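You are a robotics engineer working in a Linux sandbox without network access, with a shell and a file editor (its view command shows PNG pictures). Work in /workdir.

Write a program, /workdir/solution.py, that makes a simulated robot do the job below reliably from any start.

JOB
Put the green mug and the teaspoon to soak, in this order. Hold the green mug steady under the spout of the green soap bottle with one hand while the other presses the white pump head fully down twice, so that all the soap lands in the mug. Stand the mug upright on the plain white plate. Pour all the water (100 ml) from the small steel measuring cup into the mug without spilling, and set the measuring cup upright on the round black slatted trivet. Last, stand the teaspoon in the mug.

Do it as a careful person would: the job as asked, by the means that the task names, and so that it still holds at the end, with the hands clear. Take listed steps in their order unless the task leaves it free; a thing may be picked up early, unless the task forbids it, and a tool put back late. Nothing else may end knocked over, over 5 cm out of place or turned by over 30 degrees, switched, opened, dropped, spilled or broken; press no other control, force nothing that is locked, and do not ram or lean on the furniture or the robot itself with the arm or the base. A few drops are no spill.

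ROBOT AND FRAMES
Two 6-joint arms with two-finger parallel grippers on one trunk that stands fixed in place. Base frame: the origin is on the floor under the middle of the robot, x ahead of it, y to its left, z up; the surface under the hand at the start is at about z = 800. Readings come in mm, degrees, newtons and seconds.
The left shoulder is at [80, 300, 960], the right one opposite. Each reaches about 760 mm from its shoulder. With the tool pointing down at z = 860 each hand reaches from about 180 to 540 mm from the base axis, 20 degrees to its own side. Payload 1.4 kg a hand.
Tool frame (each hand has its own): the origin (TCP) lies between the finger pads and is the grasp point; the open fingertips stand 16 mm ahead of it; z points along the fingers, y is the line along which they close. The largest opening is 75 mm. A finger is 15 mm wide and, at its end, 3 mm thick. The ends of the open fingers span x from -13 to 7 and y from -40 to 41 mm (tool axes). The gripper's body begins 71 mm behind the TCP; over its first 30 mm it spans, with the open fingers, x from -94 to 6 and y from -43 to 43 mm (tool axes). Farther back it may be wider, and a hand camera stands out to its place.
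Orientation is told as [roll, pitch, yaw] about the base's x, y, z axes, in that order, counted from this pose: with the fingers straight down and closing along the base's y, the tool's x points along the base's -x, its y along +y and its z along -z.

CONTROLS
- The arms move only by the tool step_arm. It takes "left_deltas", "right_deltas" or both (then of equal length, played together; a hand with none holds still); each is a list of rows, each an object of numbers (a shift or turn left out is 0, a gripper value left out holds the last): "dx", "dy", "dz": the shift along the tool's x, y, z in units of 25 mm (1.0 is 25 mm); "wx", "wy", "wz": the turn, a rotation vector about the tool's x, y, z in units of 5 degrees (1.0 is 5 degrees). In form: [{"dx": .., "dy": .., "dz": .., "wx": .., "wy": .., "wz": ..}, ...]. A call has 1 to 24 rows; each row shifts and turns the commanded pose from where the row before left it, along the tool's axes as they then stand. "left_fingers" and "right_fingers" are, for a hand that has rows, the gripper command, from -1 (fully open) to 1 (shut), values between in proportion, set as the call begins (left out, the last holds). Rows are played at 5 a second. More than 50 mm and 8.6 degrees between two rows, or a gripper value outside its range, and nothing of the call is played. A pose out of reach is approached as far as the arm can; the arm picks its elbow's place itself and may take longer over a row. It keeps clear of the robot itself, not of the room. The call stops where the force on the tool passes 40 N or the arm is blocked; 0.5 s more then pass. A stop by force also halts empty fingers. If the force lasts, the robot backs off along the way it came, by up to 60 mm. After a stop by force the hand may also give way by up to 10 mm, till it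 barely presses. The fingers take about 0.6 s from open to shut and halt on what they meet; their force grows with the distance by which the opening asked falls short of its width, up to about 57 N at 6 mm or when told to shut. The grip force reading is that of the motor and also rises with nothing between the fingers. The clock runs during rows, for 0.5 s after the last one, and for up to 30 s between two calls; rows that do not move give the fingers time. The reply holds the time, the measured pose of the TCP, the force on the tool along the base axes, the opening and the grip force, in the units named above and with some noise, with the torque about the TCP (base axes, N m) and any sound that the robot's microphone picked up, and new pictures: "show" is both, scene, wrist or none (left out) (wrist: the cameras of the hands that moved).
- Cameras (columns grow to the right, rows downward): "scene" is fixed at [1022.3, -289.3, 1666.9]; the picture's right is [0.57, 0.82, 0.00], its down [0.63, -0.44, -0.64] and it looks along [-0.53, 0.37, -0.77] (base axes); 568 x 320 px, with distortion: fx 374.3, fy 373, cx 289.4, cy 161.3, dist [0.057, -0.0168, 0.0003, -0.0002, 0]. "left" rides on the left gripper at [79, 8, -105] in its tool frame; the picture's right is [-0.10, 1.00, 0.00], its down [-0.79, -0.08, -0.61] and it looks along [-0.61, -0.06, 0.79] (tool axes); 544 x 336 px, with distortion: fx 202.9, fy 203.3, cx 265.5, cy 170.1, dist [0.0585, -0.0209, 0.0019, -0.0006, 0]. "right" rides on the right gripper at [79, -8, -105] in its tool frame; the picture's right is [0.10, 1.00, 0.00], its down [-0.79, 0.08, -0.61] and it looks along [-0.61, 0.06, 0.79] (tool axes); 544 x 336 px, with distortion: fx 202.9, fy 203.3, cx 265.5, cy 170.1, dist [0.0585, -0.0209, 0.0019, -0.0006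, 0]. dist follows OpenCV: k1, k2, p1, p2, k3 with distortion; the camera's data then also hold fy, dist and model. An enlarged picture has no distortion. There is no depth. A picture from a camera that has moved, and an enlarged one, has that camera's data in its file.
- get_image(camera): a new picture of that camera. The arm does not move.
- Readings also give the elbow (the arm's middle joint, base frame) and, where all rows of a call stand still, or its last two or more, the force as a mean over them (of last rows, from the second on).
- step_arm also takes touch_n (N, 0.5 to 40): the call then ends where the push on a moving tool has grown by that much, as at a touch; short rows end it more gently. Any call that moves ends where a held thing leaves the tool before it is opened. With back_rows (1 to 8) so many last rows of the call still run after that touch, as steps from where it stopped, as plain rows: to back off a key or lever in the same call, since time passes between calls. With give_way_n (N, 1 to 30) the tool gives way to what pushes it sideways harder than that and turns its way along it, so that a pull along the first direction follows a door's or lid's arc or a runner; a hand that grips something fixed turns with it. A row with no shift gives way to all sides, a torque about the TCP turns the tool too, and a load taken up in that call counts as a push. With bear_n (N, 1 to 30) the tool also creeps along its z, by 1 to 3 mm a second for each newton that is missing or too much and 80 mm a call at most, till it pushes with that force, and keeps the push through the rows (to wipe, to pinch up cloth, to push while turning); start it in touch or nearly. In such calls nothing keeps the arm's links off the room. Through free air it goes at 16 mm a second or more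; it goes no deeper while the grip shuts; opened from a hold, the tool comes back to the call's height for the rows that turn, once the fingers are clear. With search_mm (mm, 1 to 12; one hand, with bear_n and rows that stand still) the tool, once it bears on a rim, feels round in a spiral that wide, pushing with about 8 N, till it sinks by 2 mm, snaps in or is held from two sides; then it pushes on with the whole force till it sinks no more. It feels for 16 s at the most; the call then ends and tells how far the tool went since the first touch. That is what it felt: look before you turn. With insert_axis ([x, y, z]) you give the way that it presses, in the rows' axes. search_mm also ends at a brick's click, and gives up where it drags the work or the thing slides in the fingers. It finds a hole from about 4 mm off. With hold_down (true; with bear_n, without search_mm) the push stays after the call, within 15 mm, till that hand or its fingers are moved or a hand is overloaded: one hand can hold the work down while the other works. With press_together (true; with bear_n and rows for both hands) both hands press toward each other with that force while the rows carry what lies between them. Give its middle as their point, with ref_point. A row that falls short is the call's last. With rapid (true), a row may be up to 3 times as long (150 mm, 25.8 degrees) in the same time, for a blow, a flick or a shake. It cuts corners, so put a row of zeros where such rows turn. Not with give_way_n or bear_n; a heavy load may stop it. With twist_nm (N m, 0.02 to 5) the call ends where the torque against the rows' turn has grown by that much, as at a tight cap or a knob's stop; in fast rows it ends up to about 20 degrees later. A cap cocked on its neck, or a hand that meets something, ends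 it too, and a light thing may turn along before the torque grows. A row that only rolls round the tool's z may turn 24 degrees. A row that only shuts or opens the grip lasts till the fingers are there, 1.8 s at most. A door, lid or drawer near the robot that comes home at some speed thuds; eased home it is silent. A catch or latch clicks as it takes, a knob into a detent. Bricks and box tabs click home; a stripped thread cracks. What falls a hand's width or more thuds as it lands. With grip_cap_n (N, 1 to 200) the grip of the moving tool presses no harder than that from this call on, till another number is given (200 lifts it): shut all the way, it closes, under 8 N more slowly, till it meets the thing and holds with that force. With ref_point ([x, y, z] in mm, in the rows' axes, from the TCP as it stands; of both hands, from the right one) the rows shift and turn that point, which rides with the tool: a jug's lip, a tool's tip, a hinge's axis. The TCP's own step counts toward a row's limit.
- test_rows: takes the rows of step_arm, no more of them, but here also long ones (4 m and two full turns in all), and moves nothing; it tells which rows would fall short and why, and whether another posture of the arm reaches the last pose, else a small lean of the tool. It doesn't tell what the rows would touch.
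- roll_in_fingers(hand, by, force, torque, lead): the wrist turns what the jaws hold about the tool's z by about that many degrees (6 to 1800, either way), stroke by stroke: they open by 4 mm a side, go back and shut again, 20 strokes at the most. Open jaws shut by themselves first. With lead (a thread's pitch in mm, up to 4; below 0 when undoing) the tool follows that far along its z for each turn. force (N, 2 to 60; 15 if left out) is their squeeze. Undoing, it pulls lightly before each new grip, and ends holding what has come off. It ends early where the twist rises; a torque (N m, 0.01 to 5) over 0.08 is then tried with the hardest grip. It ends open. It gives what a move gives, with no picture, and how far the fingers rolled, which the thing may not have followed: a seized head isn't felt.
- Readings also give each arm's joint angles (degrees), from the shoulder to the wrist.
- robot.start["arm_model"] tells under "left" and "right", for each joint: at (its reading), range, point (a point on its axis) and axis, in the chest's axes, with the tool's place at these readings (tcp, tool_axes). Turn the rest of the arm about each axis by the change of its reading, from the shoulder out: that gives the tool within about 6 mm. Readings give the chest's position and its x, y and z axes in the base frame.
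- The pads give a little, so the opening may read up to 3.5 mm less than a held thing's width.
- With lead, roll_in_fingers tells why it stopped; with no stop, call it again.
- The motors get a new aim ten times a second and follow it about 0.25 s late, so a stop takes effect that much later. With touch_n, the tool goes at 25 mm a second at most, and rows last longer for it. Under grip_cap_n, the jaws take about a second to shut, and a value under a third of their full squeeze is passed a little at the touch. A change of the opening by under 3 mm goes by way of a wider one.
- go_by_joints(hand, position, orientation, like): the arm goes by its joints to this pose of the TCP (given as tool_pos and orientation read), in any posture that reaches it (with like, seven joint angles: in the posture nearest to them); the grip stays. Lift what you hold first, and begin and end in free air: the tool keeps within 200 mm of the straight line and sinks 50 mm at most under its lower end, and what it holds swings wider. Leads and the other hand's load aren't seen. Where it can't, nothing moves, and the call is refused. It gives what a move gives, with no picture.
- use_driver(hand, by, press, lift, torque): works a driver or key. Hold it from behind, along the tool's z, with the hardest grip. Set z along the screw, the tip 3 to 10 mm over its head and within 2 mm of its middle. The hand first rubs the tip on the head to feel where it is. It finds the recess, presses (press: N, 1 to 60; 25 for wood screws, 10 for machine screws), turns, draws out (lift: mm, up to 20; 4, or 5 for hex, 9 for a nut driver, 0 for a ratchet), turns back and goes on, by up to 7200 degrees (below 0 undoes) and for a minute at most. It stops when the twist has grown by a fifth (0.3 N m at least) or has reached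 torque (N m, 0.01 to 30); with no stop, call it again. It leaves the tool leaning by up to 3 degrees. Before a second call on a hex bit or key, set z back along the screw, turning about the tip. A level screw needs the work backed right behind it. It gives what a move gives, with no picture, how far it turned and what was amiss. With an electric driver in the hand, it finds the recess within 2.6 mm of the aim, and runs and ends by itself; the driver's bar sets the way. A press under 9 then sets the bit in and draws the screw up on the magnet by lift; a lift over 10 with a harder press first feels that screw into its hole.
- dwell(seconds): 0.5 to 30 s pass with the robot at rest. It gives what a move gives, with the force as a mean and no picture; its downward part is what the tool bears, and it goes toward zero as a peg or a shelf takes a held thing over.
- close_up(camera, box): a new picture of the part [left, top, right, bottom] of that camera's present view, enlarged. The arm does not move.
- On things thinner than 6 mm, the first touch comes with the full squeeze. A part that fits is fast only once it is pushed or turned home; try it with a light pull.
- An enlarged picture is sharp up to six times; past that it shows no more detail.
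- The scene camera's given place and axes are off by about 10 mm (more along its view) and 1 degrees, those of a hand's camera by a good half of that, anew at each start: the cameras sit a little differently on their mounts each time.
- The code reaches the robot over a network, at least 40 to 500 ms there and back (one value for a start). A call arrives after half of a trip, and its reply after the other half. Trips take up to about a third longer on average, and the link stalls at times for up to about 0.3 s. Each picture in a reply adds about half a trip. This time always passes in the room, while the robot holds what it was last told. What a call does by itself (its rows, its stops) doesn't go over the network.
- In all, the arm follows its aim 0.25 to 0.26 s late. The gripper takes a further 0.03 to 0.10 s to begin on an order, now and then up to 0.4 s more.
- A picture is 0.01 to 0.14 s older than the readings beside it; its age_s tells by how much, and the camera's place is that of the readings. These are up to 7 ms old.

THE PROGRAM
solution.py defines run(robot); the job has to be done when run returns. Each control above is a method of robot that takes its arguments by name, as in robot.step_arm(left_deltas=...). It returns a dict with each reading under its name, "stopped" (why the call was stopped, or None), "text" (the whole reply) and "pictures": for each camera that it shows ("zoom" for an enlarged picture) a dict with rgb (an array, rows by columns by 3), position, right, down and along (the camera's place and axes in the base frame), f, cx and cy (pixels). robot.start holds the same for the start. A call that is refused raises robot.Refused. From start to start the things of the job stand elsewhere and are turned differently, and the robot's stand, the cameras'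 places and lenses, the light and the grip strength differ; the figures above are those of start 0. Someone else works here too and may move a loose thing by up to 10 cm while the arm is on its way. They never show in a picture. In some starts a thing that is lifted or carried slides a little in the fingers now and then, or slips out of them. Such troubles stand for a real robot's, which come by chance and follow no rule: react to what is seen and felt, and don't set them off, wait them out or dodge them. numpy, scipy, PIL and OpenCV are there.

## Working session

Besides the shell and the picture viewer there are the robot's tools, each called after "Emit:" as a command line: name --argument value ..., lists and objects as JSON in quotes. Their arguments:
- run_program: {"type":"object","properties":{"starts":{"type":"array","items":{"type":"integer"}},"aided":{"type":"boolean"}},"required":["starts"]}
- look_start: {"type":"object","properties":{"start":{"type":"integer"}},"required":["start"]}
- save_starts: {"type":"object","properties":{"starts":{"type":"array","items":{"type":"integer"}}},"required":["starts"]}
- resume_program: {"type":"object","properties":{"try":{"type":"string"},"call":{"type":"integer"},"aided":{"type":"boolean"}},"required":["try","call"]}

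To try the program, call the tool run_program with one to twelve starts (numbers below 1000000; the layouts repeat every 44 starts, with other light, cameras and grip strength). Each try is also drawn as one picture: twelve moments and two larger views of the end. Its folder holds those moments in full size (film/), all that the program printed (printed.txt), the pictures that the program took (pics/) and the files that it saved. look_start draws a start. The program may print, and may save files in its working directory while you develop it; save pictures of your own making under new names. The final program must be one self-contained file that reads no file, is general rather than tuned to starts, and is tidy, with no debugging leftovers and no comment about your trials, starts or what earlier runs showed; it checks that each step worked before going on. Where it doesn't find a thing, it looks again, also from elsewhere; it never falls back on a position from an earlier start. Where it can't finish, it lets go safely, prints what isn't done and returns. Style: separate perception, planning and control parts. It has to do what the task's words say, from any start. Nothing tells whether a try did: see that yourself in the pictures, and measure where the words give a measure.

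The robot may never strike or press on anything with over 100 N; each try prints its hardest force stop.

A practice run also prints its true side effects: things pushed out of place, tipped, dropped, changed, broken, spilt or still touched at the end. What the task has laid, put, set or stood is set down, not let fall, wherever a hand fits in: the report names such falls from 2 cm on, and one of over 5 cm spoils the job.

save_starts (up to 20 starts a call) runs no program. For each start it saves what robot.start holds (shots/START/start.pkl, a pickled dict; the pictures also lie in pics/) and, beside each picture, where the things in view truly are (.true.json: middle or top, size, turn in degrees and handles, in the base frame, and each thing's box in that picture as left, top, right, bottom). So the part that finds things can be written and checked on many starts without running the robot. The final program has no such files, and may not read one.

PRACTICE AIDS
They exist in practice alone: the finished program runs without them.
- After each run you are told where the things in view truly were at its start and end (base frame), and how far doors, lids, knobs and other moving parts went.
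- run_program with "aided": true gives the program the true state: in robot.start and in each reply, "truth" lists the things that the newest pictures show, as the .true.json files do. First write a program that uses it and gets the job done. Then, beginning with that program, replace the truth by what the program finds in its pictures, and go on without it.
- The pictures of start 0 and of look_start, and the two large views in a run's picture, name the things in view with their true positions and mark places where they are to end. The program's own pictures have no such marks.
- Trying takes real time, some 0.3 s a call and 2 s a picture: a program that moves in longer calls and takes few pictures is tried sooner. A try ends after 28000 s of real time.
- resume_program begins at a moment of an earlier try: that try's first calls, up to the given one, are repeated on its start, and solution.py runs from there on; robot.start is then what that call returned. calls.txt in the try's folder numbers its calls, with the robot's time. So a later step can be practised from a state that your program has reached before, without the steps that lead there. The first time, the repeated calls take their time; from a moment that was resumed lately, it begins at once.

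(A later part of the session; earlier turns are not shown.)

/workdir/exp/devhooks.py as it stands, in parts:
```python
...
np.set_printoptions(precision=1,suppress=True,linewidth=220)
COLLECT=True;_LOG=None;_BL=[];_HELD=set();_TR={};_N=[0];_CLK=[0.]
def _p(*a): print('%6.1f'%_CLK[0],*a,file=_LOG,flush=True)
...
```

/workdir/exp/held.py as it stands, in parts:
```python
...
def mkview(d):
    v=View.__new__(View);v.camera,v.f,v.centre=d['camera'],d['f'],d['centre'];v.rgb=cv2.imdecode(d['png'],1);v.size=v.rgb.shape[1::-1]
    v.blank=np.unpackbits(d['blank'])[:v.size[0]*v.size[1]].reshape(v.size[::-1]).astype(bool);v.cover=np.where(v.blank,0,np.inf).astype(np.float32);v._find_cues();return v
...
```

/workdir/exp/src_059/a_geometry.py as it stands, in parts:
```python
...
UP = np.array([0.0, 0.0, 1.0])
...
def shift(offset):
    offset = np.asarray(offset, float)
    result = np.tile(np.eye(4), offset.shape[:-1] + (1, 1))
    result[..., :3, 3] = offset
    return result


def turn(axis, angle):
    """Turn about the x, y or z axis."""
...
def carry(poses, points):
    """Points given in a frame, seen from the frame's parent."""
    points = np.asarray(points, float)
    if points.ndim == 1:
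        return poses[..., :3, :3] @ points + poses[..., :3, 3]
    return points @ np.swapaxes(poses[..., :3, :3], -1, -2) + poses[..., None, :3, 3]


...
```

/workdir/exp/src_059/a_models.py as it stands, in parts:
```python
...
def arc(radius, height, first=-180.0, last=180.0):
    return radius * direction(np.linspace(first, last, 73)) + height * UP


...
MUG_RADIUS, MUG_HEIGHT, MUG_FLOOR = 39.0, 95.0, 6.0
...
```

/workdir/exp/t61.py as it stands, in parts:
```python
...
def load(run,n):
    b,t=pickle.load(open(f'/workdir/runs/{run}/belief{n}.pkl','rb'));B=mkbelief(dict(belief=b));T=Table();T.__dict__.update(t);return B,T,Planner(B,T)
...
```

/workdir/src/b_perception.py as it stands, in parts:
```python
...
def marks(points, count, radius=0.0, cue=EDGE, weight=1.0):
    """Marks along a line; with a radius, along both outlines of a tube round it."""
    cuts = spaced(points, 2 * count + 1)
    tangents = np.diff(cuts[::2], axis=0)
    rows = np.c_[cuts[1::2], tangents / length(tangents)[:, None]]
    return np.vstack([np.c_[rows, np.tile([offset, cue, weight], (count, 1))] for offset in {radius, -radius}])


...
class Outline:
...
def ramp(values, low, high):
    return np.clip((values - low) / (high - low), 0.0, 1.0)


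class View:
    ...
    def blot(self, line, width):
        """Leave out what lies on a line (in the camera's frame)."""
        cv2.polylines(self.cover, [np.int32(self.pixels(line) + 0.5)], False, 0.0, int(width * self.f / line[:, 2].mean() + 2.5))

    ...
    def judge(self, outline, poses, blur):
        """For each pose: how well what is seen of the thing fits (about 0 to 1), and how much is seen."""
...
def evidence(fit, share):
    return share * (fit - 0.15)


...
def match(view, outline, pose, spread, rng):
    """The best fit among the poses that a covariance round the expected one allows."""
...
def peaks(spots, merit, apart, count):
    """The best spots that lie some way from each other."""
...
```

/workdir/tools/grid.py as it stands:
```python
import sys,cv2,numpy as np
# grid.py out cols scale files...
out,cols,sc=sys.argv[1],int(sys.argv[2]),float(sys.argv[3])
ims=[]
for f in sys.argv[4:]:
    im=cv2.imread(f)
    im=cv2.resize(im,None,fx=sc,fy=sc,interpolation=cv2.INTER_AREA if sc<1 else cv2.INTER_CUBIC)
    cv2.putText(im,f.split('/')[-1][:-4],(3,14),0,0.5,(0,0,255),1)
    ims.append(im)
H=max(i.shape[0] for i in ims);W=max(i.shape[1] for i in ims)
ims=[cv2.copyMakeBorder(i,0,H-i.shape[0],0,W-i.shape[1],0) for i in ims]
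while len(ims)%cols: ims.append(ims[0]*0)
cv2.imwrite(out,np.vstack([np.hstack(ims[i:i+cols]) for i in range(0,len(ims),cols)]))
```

```bash
cd /workdir && grep -n "^GRASPS" -B32 -A32 src/c_planning.py | cut -c1-170
```

```text
364-
365-def cup_grasps():
366-    """The jaws take the flat handle by its edges, as deep between them as the hand's camera clears the table."""
367-    return [Grasp(pointing([along, 0, height], heading, tilt), 44, (13, 22), cost) for along, height, heading, tilt, cost in
368-            ((78, 42, 180, 0, 0.4), (76, 42, 180, 15, 0.2), (74, 42, 180, 28, 0), (72, 42, 180, 40, 0), (72, 42, 180, 50, 0),
369-             (88, 42, 180, 50, 0.3), (88, 43, 180, 56, 0.4), (88, 49, 180, 59, 1.0),
370-             (66, 42, 0, 0, 0.4), (66, 42, 0, 15, 0.4), (66, 42, 0, 28, 0.4), (68, 43, 0, 40, 0.6))]
371-
372-
373-def spoon_grasps():
374-    """The fingertips go down to the table. Jaws may slope the more, the higher the handle lies where they take it."""
375-    grasps = []
376-    for along, steepest, cost in ((72.0, 9.0, 0.0), (86.0, 6.0, 0.3), (48.0, 24.0, 0.3)):
377-        slope, skew = combinations(np.linspace(-steepest, steepest, 5), (0, 10, -10, 20, -20))
378-        wobbles = raised(shift([along, 0, 0]), 0.18 * np.abs(slope)) @ turn("z", skew) @ turn("x", slope) @ shift([-along, 0, 0])
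379-        for heading, tilt in zip(*combinations((0, 180), (0, 15, 30, 43))):
380-            hold = pointing([along, 0, 0], heading, tilt) @ shift([-6.0 * min(tilt / 15.0, 1.0), 0, -16])
381-            grasps.append(Grasp(hold, 26, (0.6, 10), cost, wobbles, 1.5 * (slope / steepest) ** 2 + (skew / 18.0) ** 2))
382-    return grasps
383-
384-
385-def spoon_holds(grasp, width):
386-    """Poses of the spoon in the tool's frame: flat as it lay or, between narrow jaws, rolled onto either edge."""
387-    if width > ON_EDGE:
388-        return inverse(grasp.meant)[None]
389-    along = carry(grasp.meant, [0.0, 0.0, 16.0])[0]
390-    heights = np.interp([along - 6.0, along, along + 6.0], SPOON_HANDLE[:, 0], SPOON_HANDLE[:, 2])
391-    gripped = shift([along, 0.0, heights[1]]) @ turn("y", np.degrees(np.arctan2(heights[0] - heights[2], 12.0)))
392-    rolled = shift([along, 0.0, max(heights[1] - 2.0, 5.0)]) @ turn("y", 7.0) @ turn("x", [90.0, -90.0]) @ inverse(gripped)
393-    return inverse(grasp.meant) @ rolled
394-
395-
396:GRASPS = {"mug": mug_grasps(), "cup": cup_grasps(), "spoon": spoon_grasps()}
397-
398-
399-@dataclass
400-class Station:
401-    """The ways in which a held thing can do one step: for each, a few of its poses and a cost."""
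402-    name: str
403-    paths: np.ndarray
404-    costs: np.ndarray
405-    meets: tuple = ()
406-    lets_go: bool = True
407-
408-    def holds(self, grasp):
409-        """The holds on the way and at its end. The spoon is laid on the table as it was taken, however it has turned since."""
410-        if self.lets_go and self.name != "spoon":
411-            return grasp.touchdown(SOLIDS[self.name].drums[0][0])
412-        return 2 * [grasp.meant if self.lets_go and not self.meets else grasp.hold]
413-
414-    def rate(self, space, grasp):
415-        opening, (first, last) = grasp.opening if self.lets_go else grasp.widths[1], self.holds(grasp)
416-        tools = np.concatenate([self.paths[:, :-1] @ first, self.paths[:, -1:] @ last], 1)
417-        return self.costs + space.strain(tools, opening, load_beads(self.name, last), self.meets)
418-
419-    def only(self, way):
420-        return Station(self.name, self.paths[[way]], np.zeros(1), self.meets, self.lets_go)
421-
422-
423-def seat_station(belief, name, support):
424-    """Stand a thing on a support, near its middle and with its handle away from the spoon."""
425-    centre = belief.pose(support)[:3, 3]
426-    limit = {"plate": 22.0, "trivet": 40.0}[support]
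427-    homeward = [azimuth_of(arm_root(side) - centre) for side in SIDES]
428-    places = np.vstack([np.zeros(3)] + [share * limit * direction(way) for way in homeward for share in (0.5, 1.0)])
```

```bash
cd /workdir && grep -h "spoon_stands" runs/065*/log.txt | awk '$4=="True"{printf "%s ", $3}'; echo; cat > exp/stand_sets.py <<'E'
from held import *
from multiprocessing import Pool
around, skew, lean = (grid.ravel() for grid in np.mgrid[:360:3.0, -30:31:10.0, 14:45:6.0])
poses = turn("z", around) @ shift([MUG_RADIUS - 6.0, 0.0, MUG_HEIGHT]) @ turn("z", skew) @ turn("y", lean)
outline = Outline(marks([(0, 0, -12), (0, 0, 40)], 14, 2.8).astype(np.float32))
spread = np.diag(np.square([1.5, 1.5, 0.1, 3.0, 3.0, 0.1]))
def one(f):
    sg=[];out=[];merit=0;rng=np.random.default_rng(0)
    for d in pickle.load(open(f,'rb')):
        v=mkview(d);v.cover=d['cover'].astype(np.float32);v.blot(carry(d['mug'],arc(37.4,94.6)),5.);sg.append((v,d['mug']))
        merit=merit+evidence(*v.judge(outline,d['mug']@poses,1.5))
        out.append(np.array([[(lambda m:m.fit*m.share)(match(v,outline,m@p,spread,rng)) for v,m in sg] for p in poses[peaks(carry(poses,20*UP),merit,5.,6)]]))
    return out
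if __name__=='__main__':
    fs=sorted(glob.glob('/workdir/runs/065*/set_*.pkl'),key=lambda f:f[-7:]+f)
    R=Pool(2).map(one,fs);pickle.dump((fs,R),open('/tmp/sets.pkl','wb'))
    for f,r in zip(fs,R):
        sc=[ramp(a,.15,.42).sum(1) for a in r]
        print(f[-15:-12],f[-7:-4],np.round([s.max() for s in sc],1),np.round(100*r[-1][sc[-1].argmax()]).astype(int))
E
cd exp && python3 stand_sets.py
```

```text
3 2 2 2 5 3 2 2 2 2 3 
260 neg [0.7 0.7 1.  0.7 0.7 0.7] [ 3 34 11  4  3 -1]
261 neg [0.4 1.  0.5 0.3 0.7 0.8] [26 -4  6 10 -6 24]
262 neg [1.  0.8 0.8 0.8 1.  0.9] [-3  6 -1  9  2 39]
263 neg [1.  1.  1.  1.  1.7 1.5] [-5 15 35 26  3 26]
265 neg [0.7 0.9 0.9 0.9 1.6 1.4] [27  0  5  9 47  4]
266 neg [0.6 0.6 0.6 0.6 0.5 0.6] [ 26  12 -18   0   8  21]
267 neg [0.6 0.6 0.6 1.  1.2 1.2] [39  0 -3 -3 24  4]
268 neg [1.  0.7 0.7 0.8 0.9 0.9] [-1 -4 -1  0 39 -1]
269 neg [1.  1.  1.6 1.6 1.6 1.2] [28 -4 35  6  2 13]
270 neg [0.8 0.8 1.2 0.7 0.8 0.5] [25 14 -3 19  9  0]
271 neg [0.6 0.6 0.6 0.6 0.5 0.4] [-24  19  16   9  21  -5]
260 pos [0.6 1.5 2.4 3.4 4.4 5.4] [25 69 48 58 59 57]
261 pos [1. 2. 3. 4. 5.] [58 72 54 53 45]
262 pos [1.  2.  3.  3.9 4.8 5.8] [56 56 64 38 63 55]
263 pos [1.  1.9 2.3 2.9 3. ] [68  7 58 29 28]
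265 pos [0.4 1.  2.  2.8 3.3 4.2] [20 35 66 39 26 61]
266 pos [0.8 1.7 2.8 3.2 3.7 5.1] [38 42 52 24 40 69]
267 pos [1.  2.  3.  4.  4.9 5.6] [72 63 53 40 64 32]
268 pos [1.  2.  2.9 3.9 4.9 5.8] [64 59 39 46 40 44]
269 pos [1. 2. 3. 4. 5. 6.] [47 58 44 48 69 64]
270 pos [1.  2.  2.2 3.2 3.9 4.7] [56 33  3 49 42 46]
271 pos [1.  1.3 2.3 3.2 4.2 5.3] [27 41 55 56 38 51]
```

```bash
cd /workdir && ls runs/065_start264/ | tail -30 | tr '\n' ' '; grep -n "" runs/065_start264/calls.txt | sed -n '85,125p' | awk -F: '{printf "%s | ",$2}'; python3 tools/grid.py view/a.png 2 0.9 runs/065_start264/v019.jpg runs/065_start264/v020.jpg runs/065_start264/v021.jpg runs/065_start264/v022.jpg; sed -n 1,291p src/c_planning.py
```

```text
v014.jpg v015.jpg v016.jpg v017.jpg v018.jpg v019.jpg v020.jpg v021.jpg v022.jpg v023.jpg v024.jpg v025.jpg v026.jpg v027.jpg v028.jpg v029.jpg v030.jpg v031.jpg v032.jpg v033.jpg v034.jpg v035.jpg v036.jpg v037.jpg v038.jpg v039.jpg v040.jpg v041.jpg v042.jpg v043.jpg 85 111.5 s close_up | 86 111.8 s test_rows | 87 113.3 s step_arm | 88 113.4 s test_rows | 89 114.5 s step_arm | 90 114.6 s test_rows | 91 115.7 s step_arm | 92 116.8 s dwell | 93 116.9 s get_image | 94 117.4 s close_up | 95 117.9 s test_rows | 96 120.0 s step_arm | 97 120.1 s test_rows | 98 121.2 s step_arm | 99 122.3 s dwell | 100 122.4 s get_image | 101 122.8 s close_up | 102 123.3 s test_rows | 103 124.5 s step_arm | 104 124.7 s test_rows | 105 125.7 s step_arm | 106 127.8 s step_arm | 107 127.9 s test_rows | 108 130.2 s step_arm | 109 130.5 s test_rows | 110 133.2 s step_arm | 111 134.1 s go_by_joints | 112 134.9 s go_by_joints | 113 137.0 s step_arm | 114 137.2 s test_rows | 115 139.3 s step_arm | 116 139.4 s test_rows | 117 141.5 s step_arm | 118 141.6 s test_rows | 119 146.3 s step_arm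 | 120 146.4 s close_up | 121 146.6 s close_up | 122 146.8 s close_up | 123 147.0 s close_up | 124 147.2 s close_up | 125 147.5 s close_up | from b_perception import *  # dev-only

# ======================================================================================
# PLANNING: free space, routes, grasps and the order of moves
# ======================================================================================

LEVER = np.array([10.0, 10.0, 7.5, 4.2, 3.2, 2.5])
HOVER = 50.0
NARROW, ON_EDGE = 20.0, 3.3
PUMP_FORCE = 16.0
CLEAR_HEIGHT = 1090.0
BENT_ELBOW = 32.0


def posture(side, x, y, z, heading, tilt):
    """Joint angles for a pose of the left tool, or for its mirror image."""
    return backward(pointing([x, y * SIGN[side], z], heading * SIGN[side], tilt), side)


PARK = {side: posture(side, 230, 430, 1130, 35, 45) for side in SIDES}
SURVEY = {side: [posture(side, *pose) for pose in ((270, 370, 1090, 20, 24), (270, 280, 1090, -10, 24), (250, 160, 1090, -40, 24))]
          for side in SIDES}


def travel(first, last):
    """About how far the arm's parts move between two postures."""
    return length((last - first) * LEVER)


def raised(poses, height):
    return shift(np.multiply.outer(height, UP)) @ poses


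def descents(poses):
    """For each pose, the way straight down to it."""
    return raised(poses[:, None], np.linspace(HOVER, 0.0, 3))


def combinations(*choices):
    return [grid.ravel() for grid in np.meshgrid(*[np.asarray(c, float) for c in choices], indexing="ij")]


def shortfall(values, plenty):
    return (1.0 - np.clip(values / plenty, 0.0, 1.0)) ** 2


def sphere_gap(these, those):
    return (cdist(these[:, :3], those[:, :3]) - those[:, 3]).min(1) - these[:, 3]


class Space:
    """Where one arm can go among the things and the other arm, as the belief has them."""

    FAR, OWN_MARGIN, BERTH = 60.0, 15.0, {"roll": 14.0, "jug": 8.0}

    def __init__(self, belief, table, side, without=(), hollow=(), other_arm=True, floor=TABLE_Z):
        self.side, self.table, self.floor = side, table, floor
        self.base, self.offset = belief.base(side), belief.model_joints(side) - belief.joints[side]
        self.drums, self.clouds = [("mast", MAST, False)], []
        for name, (solid, pose) in belief.obstacles().items():
            if name not in without and belief.holder.get(name) != side:
                (x, y, z), berth = pose[:3, 3], self.BERTH.get(name, 0.0)
                self.drums += [(name, (x, y, radius + berth, z + bottom, z + top + berth), name in hollow) for radius, bottom, top in solid.drums]
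                self.clouds += [(name, move_beads(pose, solid.beads))] if len(solid.beads) else []
        if other_arm:
            other = other_side(side)
            self.clouds += [("arm", move_beads(belief.base(other), part))
                            for part in arm_parts(belief.model_joints(other), other, belief.opening[other])]

    def joints(self, tools):
        """What the joints should read for the tool truly to be at these poses."""
        return backward(inverse(self.base) @ tools, self.side) - self.offset

    def tool(self, joints):
        return self.base @ forward(joints + self.offset, self.side)

    def arm(self, joints, opening):
        return [move_beads(self.base, part) for part in arm_parts(joints + self.offset, self.side, opening)]

    def gaps(self, spheres, ignore=()):
        """How far each sphere is from the nearest thing, leaving the table aside."""
        flat = spheres.reshape(-1, 4)
        x, y, z, radii = np.ascontiguousarray(flat.T, np.float32)
        gap = np.minimum(self.table.clutter_distance(flat), length(np.maximum(np.abs(flat[:, :3] - BEAM_MIDDLE) - BEAM_HALF, 0.0)))
        for name, (cx, cy, radius, bottom, top), hollow in self.drums:
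            near = np.flatnonzero((np.abs(x - cx) < radius + self.FAR + radii) & (np.abs(y - cy) < radius + self.FAR + radii))
            if name not in ignore and len(near):
                out, over = np.hypot(x[near] - cx, y[near] - cy) - radius, np.maximum(bottom - z[near], z[near] - top)
                out = np.abs(out + 2.0) - 2.0 if hollow else out
                distance = np.hypot(np.maximum(out, 0.0), np.maximum(over, 0.0)) + np.minimum(np.maximum(out, over), 0.0)
                gap[near] = np.minimum(gap[near], distance)
        gap = gap - radii
        for name, cloud in self.clouds:
            low, high = (cloud[:, :3] - cloud[:, 3:]).min(0) - self.FAR, (cloud[:, :3] + cloud[:, 3:]).max(0) + self.FAR
            near = np.flatnonzero((y > low[1] - radii) & (y < high[1] + radii) & (z > low[2] - radii) & (z < high[2] + radii)
                                  & (x > low[0] - radii) & (x < high[0] + radii))
            if name not in ignore and len(near):
                gap[near] = np.minimum(gap[near], sphere_gap(flat[near], cloud))
        return np.minimum(gap, self.FAR).reshape(spheres.shape[:-1])

    def clearance(self, joints, opening, load=None, ignore=(), touching=False):
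        """The smallest gap of the arm and its load (beads in the tool's frame) in each posture.

        The load, or else the fingers, may meet the things in ignore; with touching, both may meet the table.
        """
        if len(joints) > 1500:
            return np.concatenate([self.clearance(part, opening, load, ignore, touching) for part in np.array_split(joints, 2)])
        parts = self.arm(joints, opening)
        gap = np.minimum(self.gaps(np.concatenate(parts[:2], 1), ignore if load is None else ()).min(1),
                         self.gaps(np.concatenate(parts[2:], 1)).min(1))
        hand = np.concatenate(parts[2 * touching:6], 1)
        if load is not None:
            carried = move_beads(self.tool(joints), load)
            gap = np.minimum(gap, self.gaps(carried, ignore).min(1))
            hand = hand if touching else np.concatenate([hand, carried], 1)
        gap = np.minimum(gap, (hand[..., 2] - hand[..., 3]).min(1) - self.floor)
        own = np.concatenate([parts[-1], np.tile(np.r_[arm_root(self.side) - 35.0 * UP, 65.0], (len(joints), 1, 1))], 1)
        hand = np.concatenate([hand[:, ::2], parts[4]], 1)[:, :, None]
        own_gap = (length(hand[..., :3] - own[:, None, :, :3]) - hand[..., 3] - own[:, None, :, 3]).min((1, 2))
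        return np.minimum(gap, own_gap - self.OWN_MARGIN)

    def strain(self, paths, opening, load=None, ignore=()):
        """A cost for each path of tool poses that grows near joint limits and obstacles."""
        joints = self.joints(paths)
        room = np.minimum(joint_room(joints), np.nan_to_num(0.6 * (joints[..., 2] - 20.0))).min(-1)
        able = (room > 1.0) & (np.abs(np.diff(joints, axis=-2)).max((-1, -2), initial=0.0) < 70.0)
        costs = np.full(len(paths), np.inf)
        if able.any():
            gap = self.clearance(joints[able].reshape(-1, 6), opening, load, ignore, True).reshape(able.sum(), -1).min(1)
            costs[able] = np.where(gap > 3.0, 3.0 * shortfall(room[able], 22.0) + 4.0 * shortfall(gap, 30.0), np.inf)
        return costs


def load_beads(name, hold):
    """A held thing's beads in the tool's frame; hold is the tool's pose in the thing's frame."""
    return move_beads(inverse(hold), SOLIDS[name].filled())


class Router:
    """Finds a way between two postures, as legs that are straight in the joints.

    A vessel that is held upright is kept level between the ends. Where it can, a load stays low over the table, so that
    a fall does little harm. The margin to obstacles tapers toward ends that lie closer to them.
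    """

    MARGINS, TAPER, STEP = (26.0, 14.0, 7.0), 0.16, 20.0
    CARRY_HEIGHT, END_ZONE = TABLE_Z + HOVER + 8.0, 90.0

    def __init__(self, space, opening, name=None, hold=None):
        self.space, self.opening = space, opening
        self.load = None if name is None else load_beads(name, hold)
        self.vessel_axis = hold[2, :3] if name in ("mug", "cup") else None
        self.rng = np.random.default_rng(1)

    def _uprights(self, start):
        """What to keep pointing up, in the tool's axes. A vessel that is askew may stay so; one that is tipped is left free."""
        present = self.space.tool(start)[2, :3]
        if self.vessel_axis is None or present @ self.vessel_axis < 0.7:
            return [None]
        return [self.vessel_axis] if present @ self.vessel_axis > 0.97 else [self.vessel_axis, present]

    def _underside(self, tools):
        """Over which spots the load is, and how high its lowest point."""
        carried = move_beads(tools, self.load)
        return carried[..., :2].mean(1), (carried[..., 2] - carried[..., 3]).min(1)

    def _lowered(self, tools):
        """These poses with the load at its carrying height at most, or near an end little higher than there."""
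        (spots, heights), (end_spots, end_heights) = self._underside(tools), self._underside(self.space.tool(self.ends))
        ceiling = (end_heights + 10.0 - np.maximum(cdist(spots, end_spots) - self.END_ZONE, 0.0)).max(1)
        return raised(tools, np.minimum(np.maximum(ceiling, self.CARRY_HEIGHT) - heights, 0.0))

    def _over_table(self, joints):
        spots, end_spots = (self._underside(self.space.tool(postures))[0] for postures in (joints, self.ends))
        return self.space.table.room(spots) >= min(self.space.table.room(end_spots).min() - 10.0, 45.0)

    def _level(self, joints):
        if self.up is None and not self.low:
            return joints
        tools = self.space.tool(joints)
        if self.up is not None:
            up = tools[:, :3, :3] @ self.up
            axis = np.cross(up, UP)
            sine = length(axis)[:, None] + 1e-9
            angles = np.degrees(np.arctan2(sine, up[:, 2:])) * ramp(travel(joints[:, None], self.ends).min(1), 0.0, 120.0)[:, None]
            tools[:, :3, :3] = twist(np.c_[0 * axis, axis / sine * angles])[:, :3, :3] @ tools[:, :3, :3]
        return self.space.joints(self._lowered(tools) if self.low else tools)

    def _legs(self, firsts, lasts):
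        firsts, lasts = np.broadcast_arrays(np.atleast_2d(firsts), np.atleast_2d(lasts))
        counts = 2 + np.int32(travel(firsts, lasts) / self.STEP)
        cuts = np.cumsum(counts)
        joints = self._level(np.vstack([np.linspace(a, b, n) for a, b, n in zip(firsts, lasts, counts)]))
        joints[cuts - counts], joints[cuts - 1] = firsts, lasts
        return np.split(joints, cuts[:-1])

    def _free(self, joints):
        free = joint_room(joints) > min(joint_room(self.ends).min(), 1.0) - 0.5
        free &= joints[:, 2] > min(self.ends[:, 2].min() - 5.0, BENT_ELBOW)
        if free.any():
            needed = np.minimum((self.end_gaps - 1.5 + self.TAPER * travel(joints[free, None], self.ends)).min(1), self.margin)
            free[free] = self.space.clearance(joints[free], self.opening, self.load) >= needed
        if self.low and free.any():
            free[free] = self._over_table(joints[free])
        return free

    def _passable(self, firsts, lasts):
        legs = self._legs(firsts, lasts)
        passable = np.array([travel(leg[1:], leg[:-1]).max() < 6.0 * self.STEP for leg in legs])
        for part in (slice(2, None, 4), slice(None)):
            checked = [leg[part] if len(leg) > 4 else leg for leg, ok in zip(legs, passable) if ok]
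            if checked:
                cuts = np.cumsum([0] + [len(leg) for leg in checked[:-1]])
                passable[passable] = np.logical_and.reduceat(self._free(np.vstack(checked)), cuts)
        return passable

    def _samples(self, count, width):
        share = np.clip(self.rng.uniform(-0.4, 1.4, (count, 1)), 0.0, 1.0)
        scatter = width * self.rng.uniform(0.1, 1.0, (count, 1)) * self.rng.standard_normal((count, 6)) / np.sqrt(LEVER * 10.0)
        tools = self.space.tool(self.ends[0] + share * (self.ends[1] - self.ends[0]) + scatter)
        tools = raised(tools, self.rng.uniform(0.0, 1.0, count) ** 2 * 220.0)
        joints = self.space.joints(tools[(tools[:, 0, 3] > 140.0) & (tools[:, 2, 3] < 1300.0)])
        joints = self._level(joints[joint_room(joints) > -20.0])
        return joints[self._free(joints)][:100]

    def _waypoints(self):
        """Grow a tree from each end till some posture can be reached from both."""
        trees = [[[end]] for end in self.ends]
        for width in (150.0, 220.0, 120.0, 300.0, 200.0, 400.0, 250.0, 300.0):
            nodes, grown = self._samples(500, width), []
            if not len(nodes):
                continue
            for tree in trees:
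                tips = np.array([branch[-1] for branch in tree])
                parents = (travel(nodes[:, None], tips) + [60.0 * len(branch) for branch in tree]).argmin(1)
                grown.append({i: tree[parents[i]] + [nodes[i]] for i in np.flatnonzero(self._passable(tips[parents], nodes))})
                tree += grown[-1].values()
            ways = [np.array(grown[0][i] + grown[1][i][-2::-1]) for i in grown[0] if i in grown[1]]
            if ways:
                return min(ways, key=lambda way: travel(way[1:], way[:-1]).sum())
        return None

    def route(self, start, goal):
        """The legs of a way from start to goal, or None."""
        self.ends = np.array([start, goal])
        self.end_gaps = self.space.clearance(self.ends, self.opening, self.load)
        manners = list(product(self._uprights(start), self.MARGINS, [False]))
        for self.up, self.margin, self.low in [manners[0][:2] + (True,)] * (self.load is not None) + manners:
            way = self.ends if self._passable(start, goal)[0] else self._waypoints()
            if way is not None:
                break
        else:
            return None
        legs = []
        while len(way) > 1:
            skip = 1 + np.flatnonzero(np.r_[True, self._passable(way[0], way[2:]) if len(way) > 2 else []]).max()
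            legs, way = legs + self._legs(way[0], way[skip]), way[skip:]
        return legs

    def route_back(self, start, goal, trail):
        """The legs of a way that leaves a tight spot along the trail by which the arm came, or None."""
        distances = travel(trail, start)
        back = np.vstack([start, trail[distances.argmin()::-1][:14]])
        gaps = self.space.clearance(back, self.opening, self.load)
        if distances.min() > 120.0 or travel(start, back[-1]) < 60.0 or gaps.min() < min(gaps[0] - 3.0, 3.0):
            return None
        legs = self.route(back[-1], goal)
        return legs and [back] + legs


def way_up(space, joints, opening, height):
    """Legs that lift an empty hand out from among the things, stepping aside first where that helps."""
    start, facing = space.tool(joints), turn("z", joints[0])
    tilts, heights = np.arange(0.0, 60.0, 1.5), np.linspace(start[2, 3], max(height, start[2, 3] + 10.0), 16)
    attitudes = facing @ turn("y", -tilts) @ inverse(facing) @ shift(-start[:3, 3]) @ start
    best = (-np.inf, None)
    for aside in [np.zeros(3)] + [way * direction(azimuth) for way in (20.0, 40.0, 70.0) for azimuth in np.arange(0.0, 360.0, 30.0)]:
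        first = space.joints(between(start, shift(aside) @ start, 6))
        places = start[:3, 3] + aside + np.outer(heights - start[2, 3], UP)
        options = space.joints(shift(places)[:, None] @ attitudes)
        able = (joint_room(options) > min(joint_room(joints), 2.0) - 0.5) & (options[..., 2] > min(joints[2], 28.0) - 0.5)
        rise = options[np.arange(len(heights)), np.maximum.accumulate(able.argmax(1))]
        path = np.vstack([first, rise])
        if able.any(1).all() and (joint_room(path) > -1.5).all():
            gaps = space.clearance(path, opening)
            gone = np.r_[0.0, np.cumsum(length(np.diff(space.tool(path)[:, :3, 3], axis=0)))]
            merit = np.minimum(gaps - np.minimum(gaps[0] + 0.6 * gone, 30.0), 0.0).min() - 0.05 * length(aside)
            best = max(best, (merit, [first, rise] if aside.any() else [rise]), key=lambda pair: pair[0])
    return best[1]
```

View /workdir/view/a.png

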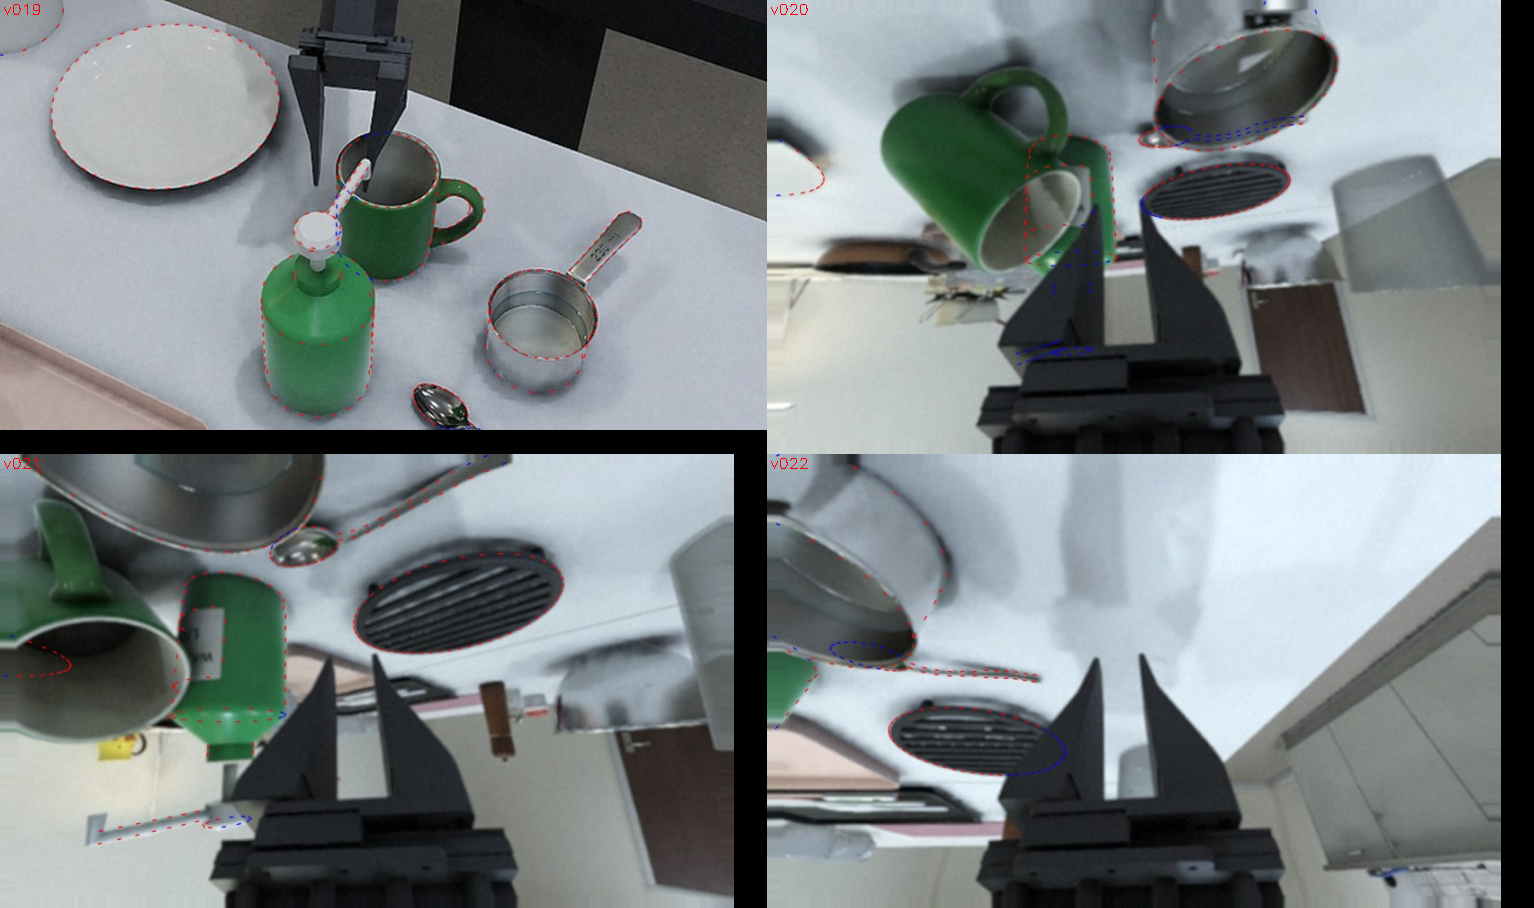

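```bash
cd /workdir && sed -i 's/^COLLECT=True/COLLECT=False/' exp/devhooks.py; sed -n 319,364p src/c_planning.py; sed -n 423,473p src/c_planning.py; sed -n '/^class Planner/,$p' src/c_planning.py; sed -n 1,130p src/a_models.py | grep -v "^$" | head -105
```

```text
@dataclass(eq=False)
class Grasp:
    """A way to hold a thing. Poses are the tool's in the thing's frame: as meant, and as it has come to be."""
    meant: np.ndarray
    opening: float
    widths: tuple
    cost: float = 0.0
    wobbles: np.ndarray = field(default_factory=lambda: np.eye(4)[None])
    wobble_costs: np.ndarray = field(default_factory=lambda: np.zeros(1))
    hold: np.ndarray = None

    def __post_init__(self):
        self.hold = self.meant if self.hold is None else self.hold

    def approaches(self, pose):
        """Tool poses from which the closing fingers get this hold on a thing."""
        return pose @ self.wobbles @ self.meant

    def sag(self):
        """How far the thing has turned between the fingers."""
        return untwist(inverse(self.meant) @ self.hold)[4]

    def has_slid(self):
        """Whether the thing hangs askew or is on its way out of the fingers."""
        return abs(self.sag()) > 12.0 or (carry(self.hold, FINGERTIP) - carry(self.meant, FINGERTIP))[2] > 8.0

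    def touchdown(self, radius):
        """The tool's poses, from a vessel's seat, as its lowest edge lands and as it stands.

        A vessel that has sagged lands askew, and its seat turns it back between the fingers.
        """
        resting, foot = self.hold @ shift(PINCH) @ turn("y", -self.sag()) @ shift(-PINCH), arc(radius, 0.0)
        hanging = carry(resting @ inverse(self.hold), foot)
        return shift((foot - hanging)[hanging[:, 2].argmin()]) @ resting, resting


def mug_grasps():
    """The jaws take the handle or, better, pinch the wall, where the mug's weight cannot turn it between them."""
    handle = [Grasp(pointing([64, 0, 68], 180, tilt), 44, (9, 19), cost) for tilt, cost in ((32, 1.3), (45, 1.0), (58, 1.0))]
    handle += [Grasp(pointing([68, 0, 68], 180, 67), 44, (9, 19), 1.3)]
    handle += [Grasp(pointing([66, 0, 66], 0, tilt), 44, (9, 19), 2.0) for tilt in (0, 15)]
    return handle + [Grasp(pointing(37 * direction(azimuth) + height * UP, azimuth + way, tilt), 34, (2, 16), cost)
                     for azimuth in np.arange(60.0, 301.0, 30.0) for way in (90, -90)
                     for tilt, height, cost in ((15, 88, 1.0), (32, 88, 0.7), (45, 88, 0.5), (58, 88, 0.7), (66, 91, 4.0))]


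def seat_station(belief, name, support):
    """Stand a thing on a support, near its middle and with its handle away from the spoon."""
    centre = belief.pose(support)[:3, 3]
    limit = {"plate": 22.0, "trivet": 40.0}[support]
    homeward = [azimuth_of(arm_root(side) - centre) for side in SIDES]
    places = np.vstack([np.zeros(3)] + [share * limit * direction(way) for way in homeward for share in (0.5, 1.0)])
    place, yaw = combinations(range(len(places)), np.arange(0.0, 360.0, 15.0))
    offsets = places[place.astype(int)]
    seats = standing(*(centre + offsets)[:, :2].T, yaw, TABLE_Z + PROFILES[support][1][0])
    costs = 0.8 * (length(offsets) / limit) ** 2
    if "spoon" in belief.anchor:
        handle_ends = carry(seats, SOLIDS[name].beads[:, :3].max(0))
        costs += 8.0 * shortfall(length((handle_ends - carry(belief.pose("spoon"), [70.0, 0.0, 0.0]))[:, :2]), 150.0)
    return Station(name, descents(seats), costs, (support,))


def spare_station(space, name):
    """Lay a thing down on bare table, to take it up in another way."""
    spots = space.table.spots()
    room = np.minimum(space.table.room(spots), space.gaps(np.c_[spots, np.full((len(spots), 2), [TABLE_Z + 15.0, 0.0])]) + 15.0)
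    distances = np.array([length(spots - arm_root(side)[:2]) for side in SIDES])
    able = (room > 68.0) & (np.abs(shoulder_distance(spots) - 450.0) < 190.0)
    spots = spots[able][peaks(spots[able], -distances.max(0)[able], 55.0, 9 if name == "mug" else 14)]
    spot, yaw = combinations(range(len(spots)), np.arange(0.0, 360.0, 30.0 if name == "mug" else 15.0))
    seats = standing(*spots[spot.astype(int)].T, yaw)
    if name == "spoon":
        seats = seats @ shift([-50.0, 0, 0])
        seats = seats[space.table.room(carry(seats, np.array([SPOON_TIP, SPOON_HANDLE[-1]]))).min(1) > 35.0]
    return Station(name, descents(seats), np.zeros(len(seats)))


def pouring(mug, angles, heading, lip, swing):
    """Poses of the cup as it tips, with its lip close over the middle of the mug."""
    tip, past_middle = np.radians(np.clip(angles, 0.1, 90.0)), 3.0
    height = MUG_HEIGHT + 9.0 + np.minimum(CUP_HEIGHT * np.cos(tip), (MUG_RADIUS + past_middle) / np.tan(tip))
    heading = heading + swing * np.asarray(angles) / 100.0
    return (shift(mug[:3, 3] + past_middle * direction(heading) + np.multiply.outer(height, UP)) @ turn("z", heading)
            @ turn("y", angles) @ turn("z", -lip) @ shift(-CUP_RADIUS * direction(lip) - CUP_HEIGHT * UP))


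class PourStation(Station):
    LAST_ANGLE, LIFT = 104.0, 15.0
    WAYS = np.array(combinations(np.arange(0.0, 360.0, 15.0), (70, 90, 110, 130, 155, 180, 205, 230, 250, 270, 290), (0, 35, -35))).T

    def __init__(self, belief):
        angles = np.linspace(0.0, self.LAST_ANGLE, 5)
        paths = pouring(belief.pose("mug"), angles, *self.WAYS.T[..., None])
        paths = np.concatenate([raised(paths[:, :1], self.LIFT), paths], 1)
        super().__init__("cup", paths, 0.4 * np.abs(self.WAYS[:, 2]) / 35.0, ("mug",), False)


class Planner:
    """Chooses hands, grasps and places so that all the steps left for a thing can be done."""

    REGRASP = 3.0

    def __init__(self, belief, table):
        self.belief, self.table = belief, table
        self.letdowns = Counter()

    def space(self, side, **options):
        return Space(self.belief, self.table, side, **options)

    def _spaces(self, name):
        return {side: self.space(side, without=(name,), hollow=("mug",), other_arm=False) for side in SIDES}

    def _costs_ahead(self, name, stations, holds, spare=None):
        """What all steps cost from each hold on: if the next move is the first step, and if it is to lay the thing down."""
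        spaces, picking = self._spaces(name), np.array([grasp.cost + self.letdowns[side, grasp] for side, grasp in holds])
        if spare is not None:
            placing = np.array([spare.rate(spaces[side], grasp) for side, grasp in holds]).reshape(len(holds), -1)
        ahead, lying = np.zeros(len(holds)), None
        for station in stations[::-1]:
            doing = ahead + [station.rate(spaces[side], grasp).min() if np.isfinite(cost) else np.inf
                             for (side, grasp), cost in zip(holds, ahead)]
            ahead = doing
            for _ in range(0 if spare is None else 2):
                lying = self.REGRASP + (placing + (picking + ahead)[:, None]).min(0)
                ahead = np.minimum(doing, (placing + lying).min(1, initial=np.inf))
        return ahead, doing, None if spare is None else placing + lying

    def picks(self, name, stations):
        """Ways to take a thing up, the best first, as (side, grasp, tool pose)."""
        spaces, pose, options = self._spaces(name), self.belief.pose(name), []
        holds = [(side, grasp) for side in SIDES for grasp in GRASPS[name]]
        supports = () if on_table(pose) else tuple(PROFILES)
        for side, grasp in holds:
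            tools = grasp.approaches(pose)
            costs = grasp.cost + grasp.wobble_costs + spaces[side].strain(descents(tools), grasp.opening, ignore=supports)
            options.append((costs.min() + self.letdowns[side, grasp], tools[costs.argmin()]))
        taking = np.array([cost for cost, _ in options])
        able, totals = np.flatnonzero(np.isfinite(taking)), np.full(len(holds), np.inf)
        totals[able] = taking[able] + self._costs_ahead(name, stations, [holds[i] for i in able])[0]
        if len(able) and totals.min() > taking.min() + self.REGRASP + 1.5 * len(stations):
            totals = taking + self._costs_ahead(name, stations, holds, spare_station(spaces["left"], name))[0]
        self.totals = np.sort(totals)  # dev-only
        return [(*holds[i], options[i][1]) for i in np.argsort(totals) if np.isfinite(totals[i])]

    def works(self, station, side, grasp):
        return np.isfinite(station.rate(self._spaces(station.name)[side], grasp)).any()

    def next_station(self, name, stations, side, grasp):
        """Where a held thing goes next, and what each way of that station costs."""
        space = self._spaces(name)[side]
        direct = self._costs_ahead(name, stations, [(side, grasp)])[0][0]
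        self.totals = [direct]  # dev-only
        if direct > self.REGRASP + 1.5 * len(stations):
            spare = spare_station(space, name)
            holds = [(side, replace(grasp, cost=np.inf))] + [(hand, other) for hand in SIDES for other in GRASPS[name]]
            _, doing, laying = self._costs_ahead(name, stations, holds, spare)
            if laying[0].min(initial=np.inf) < doing[0] - 0.5:
                return spare, laying[0]
        return stations[0], stations[0].rate(space, grasp)
from a_geometry import *  # dev-only
# ---- Solids: upright drums (radius, bottom, top) and beads (x, y, z, radius). ----
def spaced(points, count):
    """Evenly spaced points on a line through the given ones."""
    points = np.asarray(points, float)
    way = np.r_[0.0, np.cumsum(length(np.diff(points, axis=0)))]
    return np.stack([np.interp(np.linspace(0.0, way[-1], count), way, column) for column in points.T], -1)
def beads(points, count, radius):
    return np.c_[spaced(points, count), np.full(count, float(radius))]
def arc(radius, height, first=-180.0, last=180.0):
    return radius * direction(np.linspace(first, last, 73)) + height * UP
def move_beads(poses, spheres):
    centres = carry(poses, spheres[..., :3])
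    return np.concatenate([centres, np.broadcast_to(spheres[..., 3:], centres.shape[:-1] + (1,))], -1)
def finger_beads(opening, sign):
    ridges = (beads([(4, 2, 14), (4, 2, -64)], 6, 2), beads([(-5, 2, 14), (-58, 4, -42), (-92, 4, -54)], 8, 2),
              beads([(3, 5, -12), (3, 22, -54), (3, 22, -64)], 5, 3), beads([(-28, 8, -12), (-57, 16, -43), (-91, 21, -60)], 4, 3))
    return (np.vstack(ridges) + [0, opening / 2.0, 0, 0]) * [1, sign, 1, 1]
PALM = np.vstack([beads([(-6, y, -78), (-82, y, -78)], 4, 14) for y in (-31, 0, 31)])
MOTOR = beads([(-44, 0, -108), (-44, 0, -166)], 3, 34)
CAMERA_STALK = np.vstack([beads([(0, 0, -117), (56, 0, -117)], 4, 12), [(84, 0, -113, 23)]])
WRIST = np.array([(62, 0, -68, 41), (10, 0, -66, 38), (20, 0, -30, 30), (0, 14, 0, 35), (0, -14, 0, 35)], float)
LIMBS = ((3, WRIST), (2, beads([(0, 0, 0), (60, 0, 60)], 2, 46)),
         (2, beads([(95, 0, 60), (215, 0, 60)], 4, 36)), (1, beads([(0, 0, 60), (0, 0, 225)], 4, 42)))
FINGERTIP, PINCH = np.array([5.0, 0.0, 15.0]), np.array([0.0, 0.0, 8.0])
BEAM_MIDDLE, BEAM_HALF = np.array([40.0, 0.0, 755.0]), np.array([125.0, 440.0, 107.0])
MAST = (-35.0, 0.0, 30.0, 850.0, 2000.0)
def hand_parts(opening):
    """The convex parts of a hand, in its tool frame."""
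    return [finger_beads(opening, 1), finger_beads(opening, -1), PALM, MOTOR, CAMERA_STALK]
def arm_parts(joints, side, opening):
    """The convex parts of a hand and its arm."""
    frames = link_poses(joints, side)
    return ([move_beads(frames[-1], part) for part in hand_parts(opening)]
            + [move_beads(frames[link], part) for link, part in LIMBS])
@dataclass
class Solid:
    drums: tuple = ()
    beads: np.ndarray = field(default_factory=lambda: np.zeros((0, 4)))
    def parts(self):
        """The convex parts, each as beads."""
        drums = [np.vstack([beads(arc(radius, height), 13, 0)[1:] for height in (bottom, (bottom + top) / 2, top)])
                 for radius, bottom, top in self.drums]
        return drums + ([self.beads] if len(self.beads) else [])
    def filled(self):
        """All the beads, with big ones that fill the drums."""
        cores = [(0.0, 0.0, height, size) for radius, bottom, top in self.drums
                 for size in [min(radius, (top - bottom) / 2.0)] for height in (bottom + size, top - size)]
        return np.vstack(self.parts() + cores)
# Each thing's frame: origin under its axis (the spoon's: under its bowl), x toward its handle or spout.
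MUG_RADIUS, MUG_HEIGHT, MUG_FLOOR = 39.0, 95.0, 6.0
CUP_RADIUS, CUP_HEIGHT = 39.0, 52.0
MUG_HANDLE = np.array([(42, 0, 80), (54, 0, 82), (65, 0, 76), (71, 0, 65), (71, 0, 52), (65, 0, 37), (54, 0, 25), (42, 0, 18)])
SPOON_HANDLE = np.array([(22, 0, 10), (37, 0, 13), (52, 0, 12), (72, 0, 7.2), (95, 0, 3.2), (116, 0, 2.8)])
SPOON_TIP = np.array([-23.0, 0.0, 8.0])
PUMP_TOP, NOZZLE = np.array([0.0, 0.0, 176.0]), np.array([71.0, 0.0, 153.0])
PUMP_STROKE = 13.0
CARRIED = ("mug", "cup", "spoon")
# The upper faces of the supports: radii, and the heights at them.
PROFILES = {"plate": ((0.0, 62.0, 100.0), (6.5, 6.5, 19.0)), "trivet": ((0.0, 90.0), (18.0, 18.0))}
SOLIDS = {
    "mug": Solid(((MUG_RADIUS, 0, MUG_HEIGHT),), beads(MUG_HANDLE, 8, 8)),
    "cup": Solid(((CUP_RADIUS, 0, CUP_HEIGHT),), beads([(48, 0, 49), (117, 0, 49)], 6, 10)),
    "spoon": Solid((), np.vstack([beads(SPOON_HANDLE, 8, 4), beads([(-10, 0, 6), (10, 0, 6)], 2, 13)])),
    "bottle": Solid(((40, 0, 108), (17, 108, 176)), beads([(20, 0, 168), (71, 0, 168), (71, 0, 157)], 8, 4)),
    "plate": Solid(((100, 0, 20),)),
    "trivet": Solid(((90, 0, 18),)),
    "roll": Solid(((56, 0, 230),)),
    "jug": Solid(((62, 0, 145),)),
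}
STANDING_SPOON = Solid(((58, MUG_HEIGHT, 138),))
```

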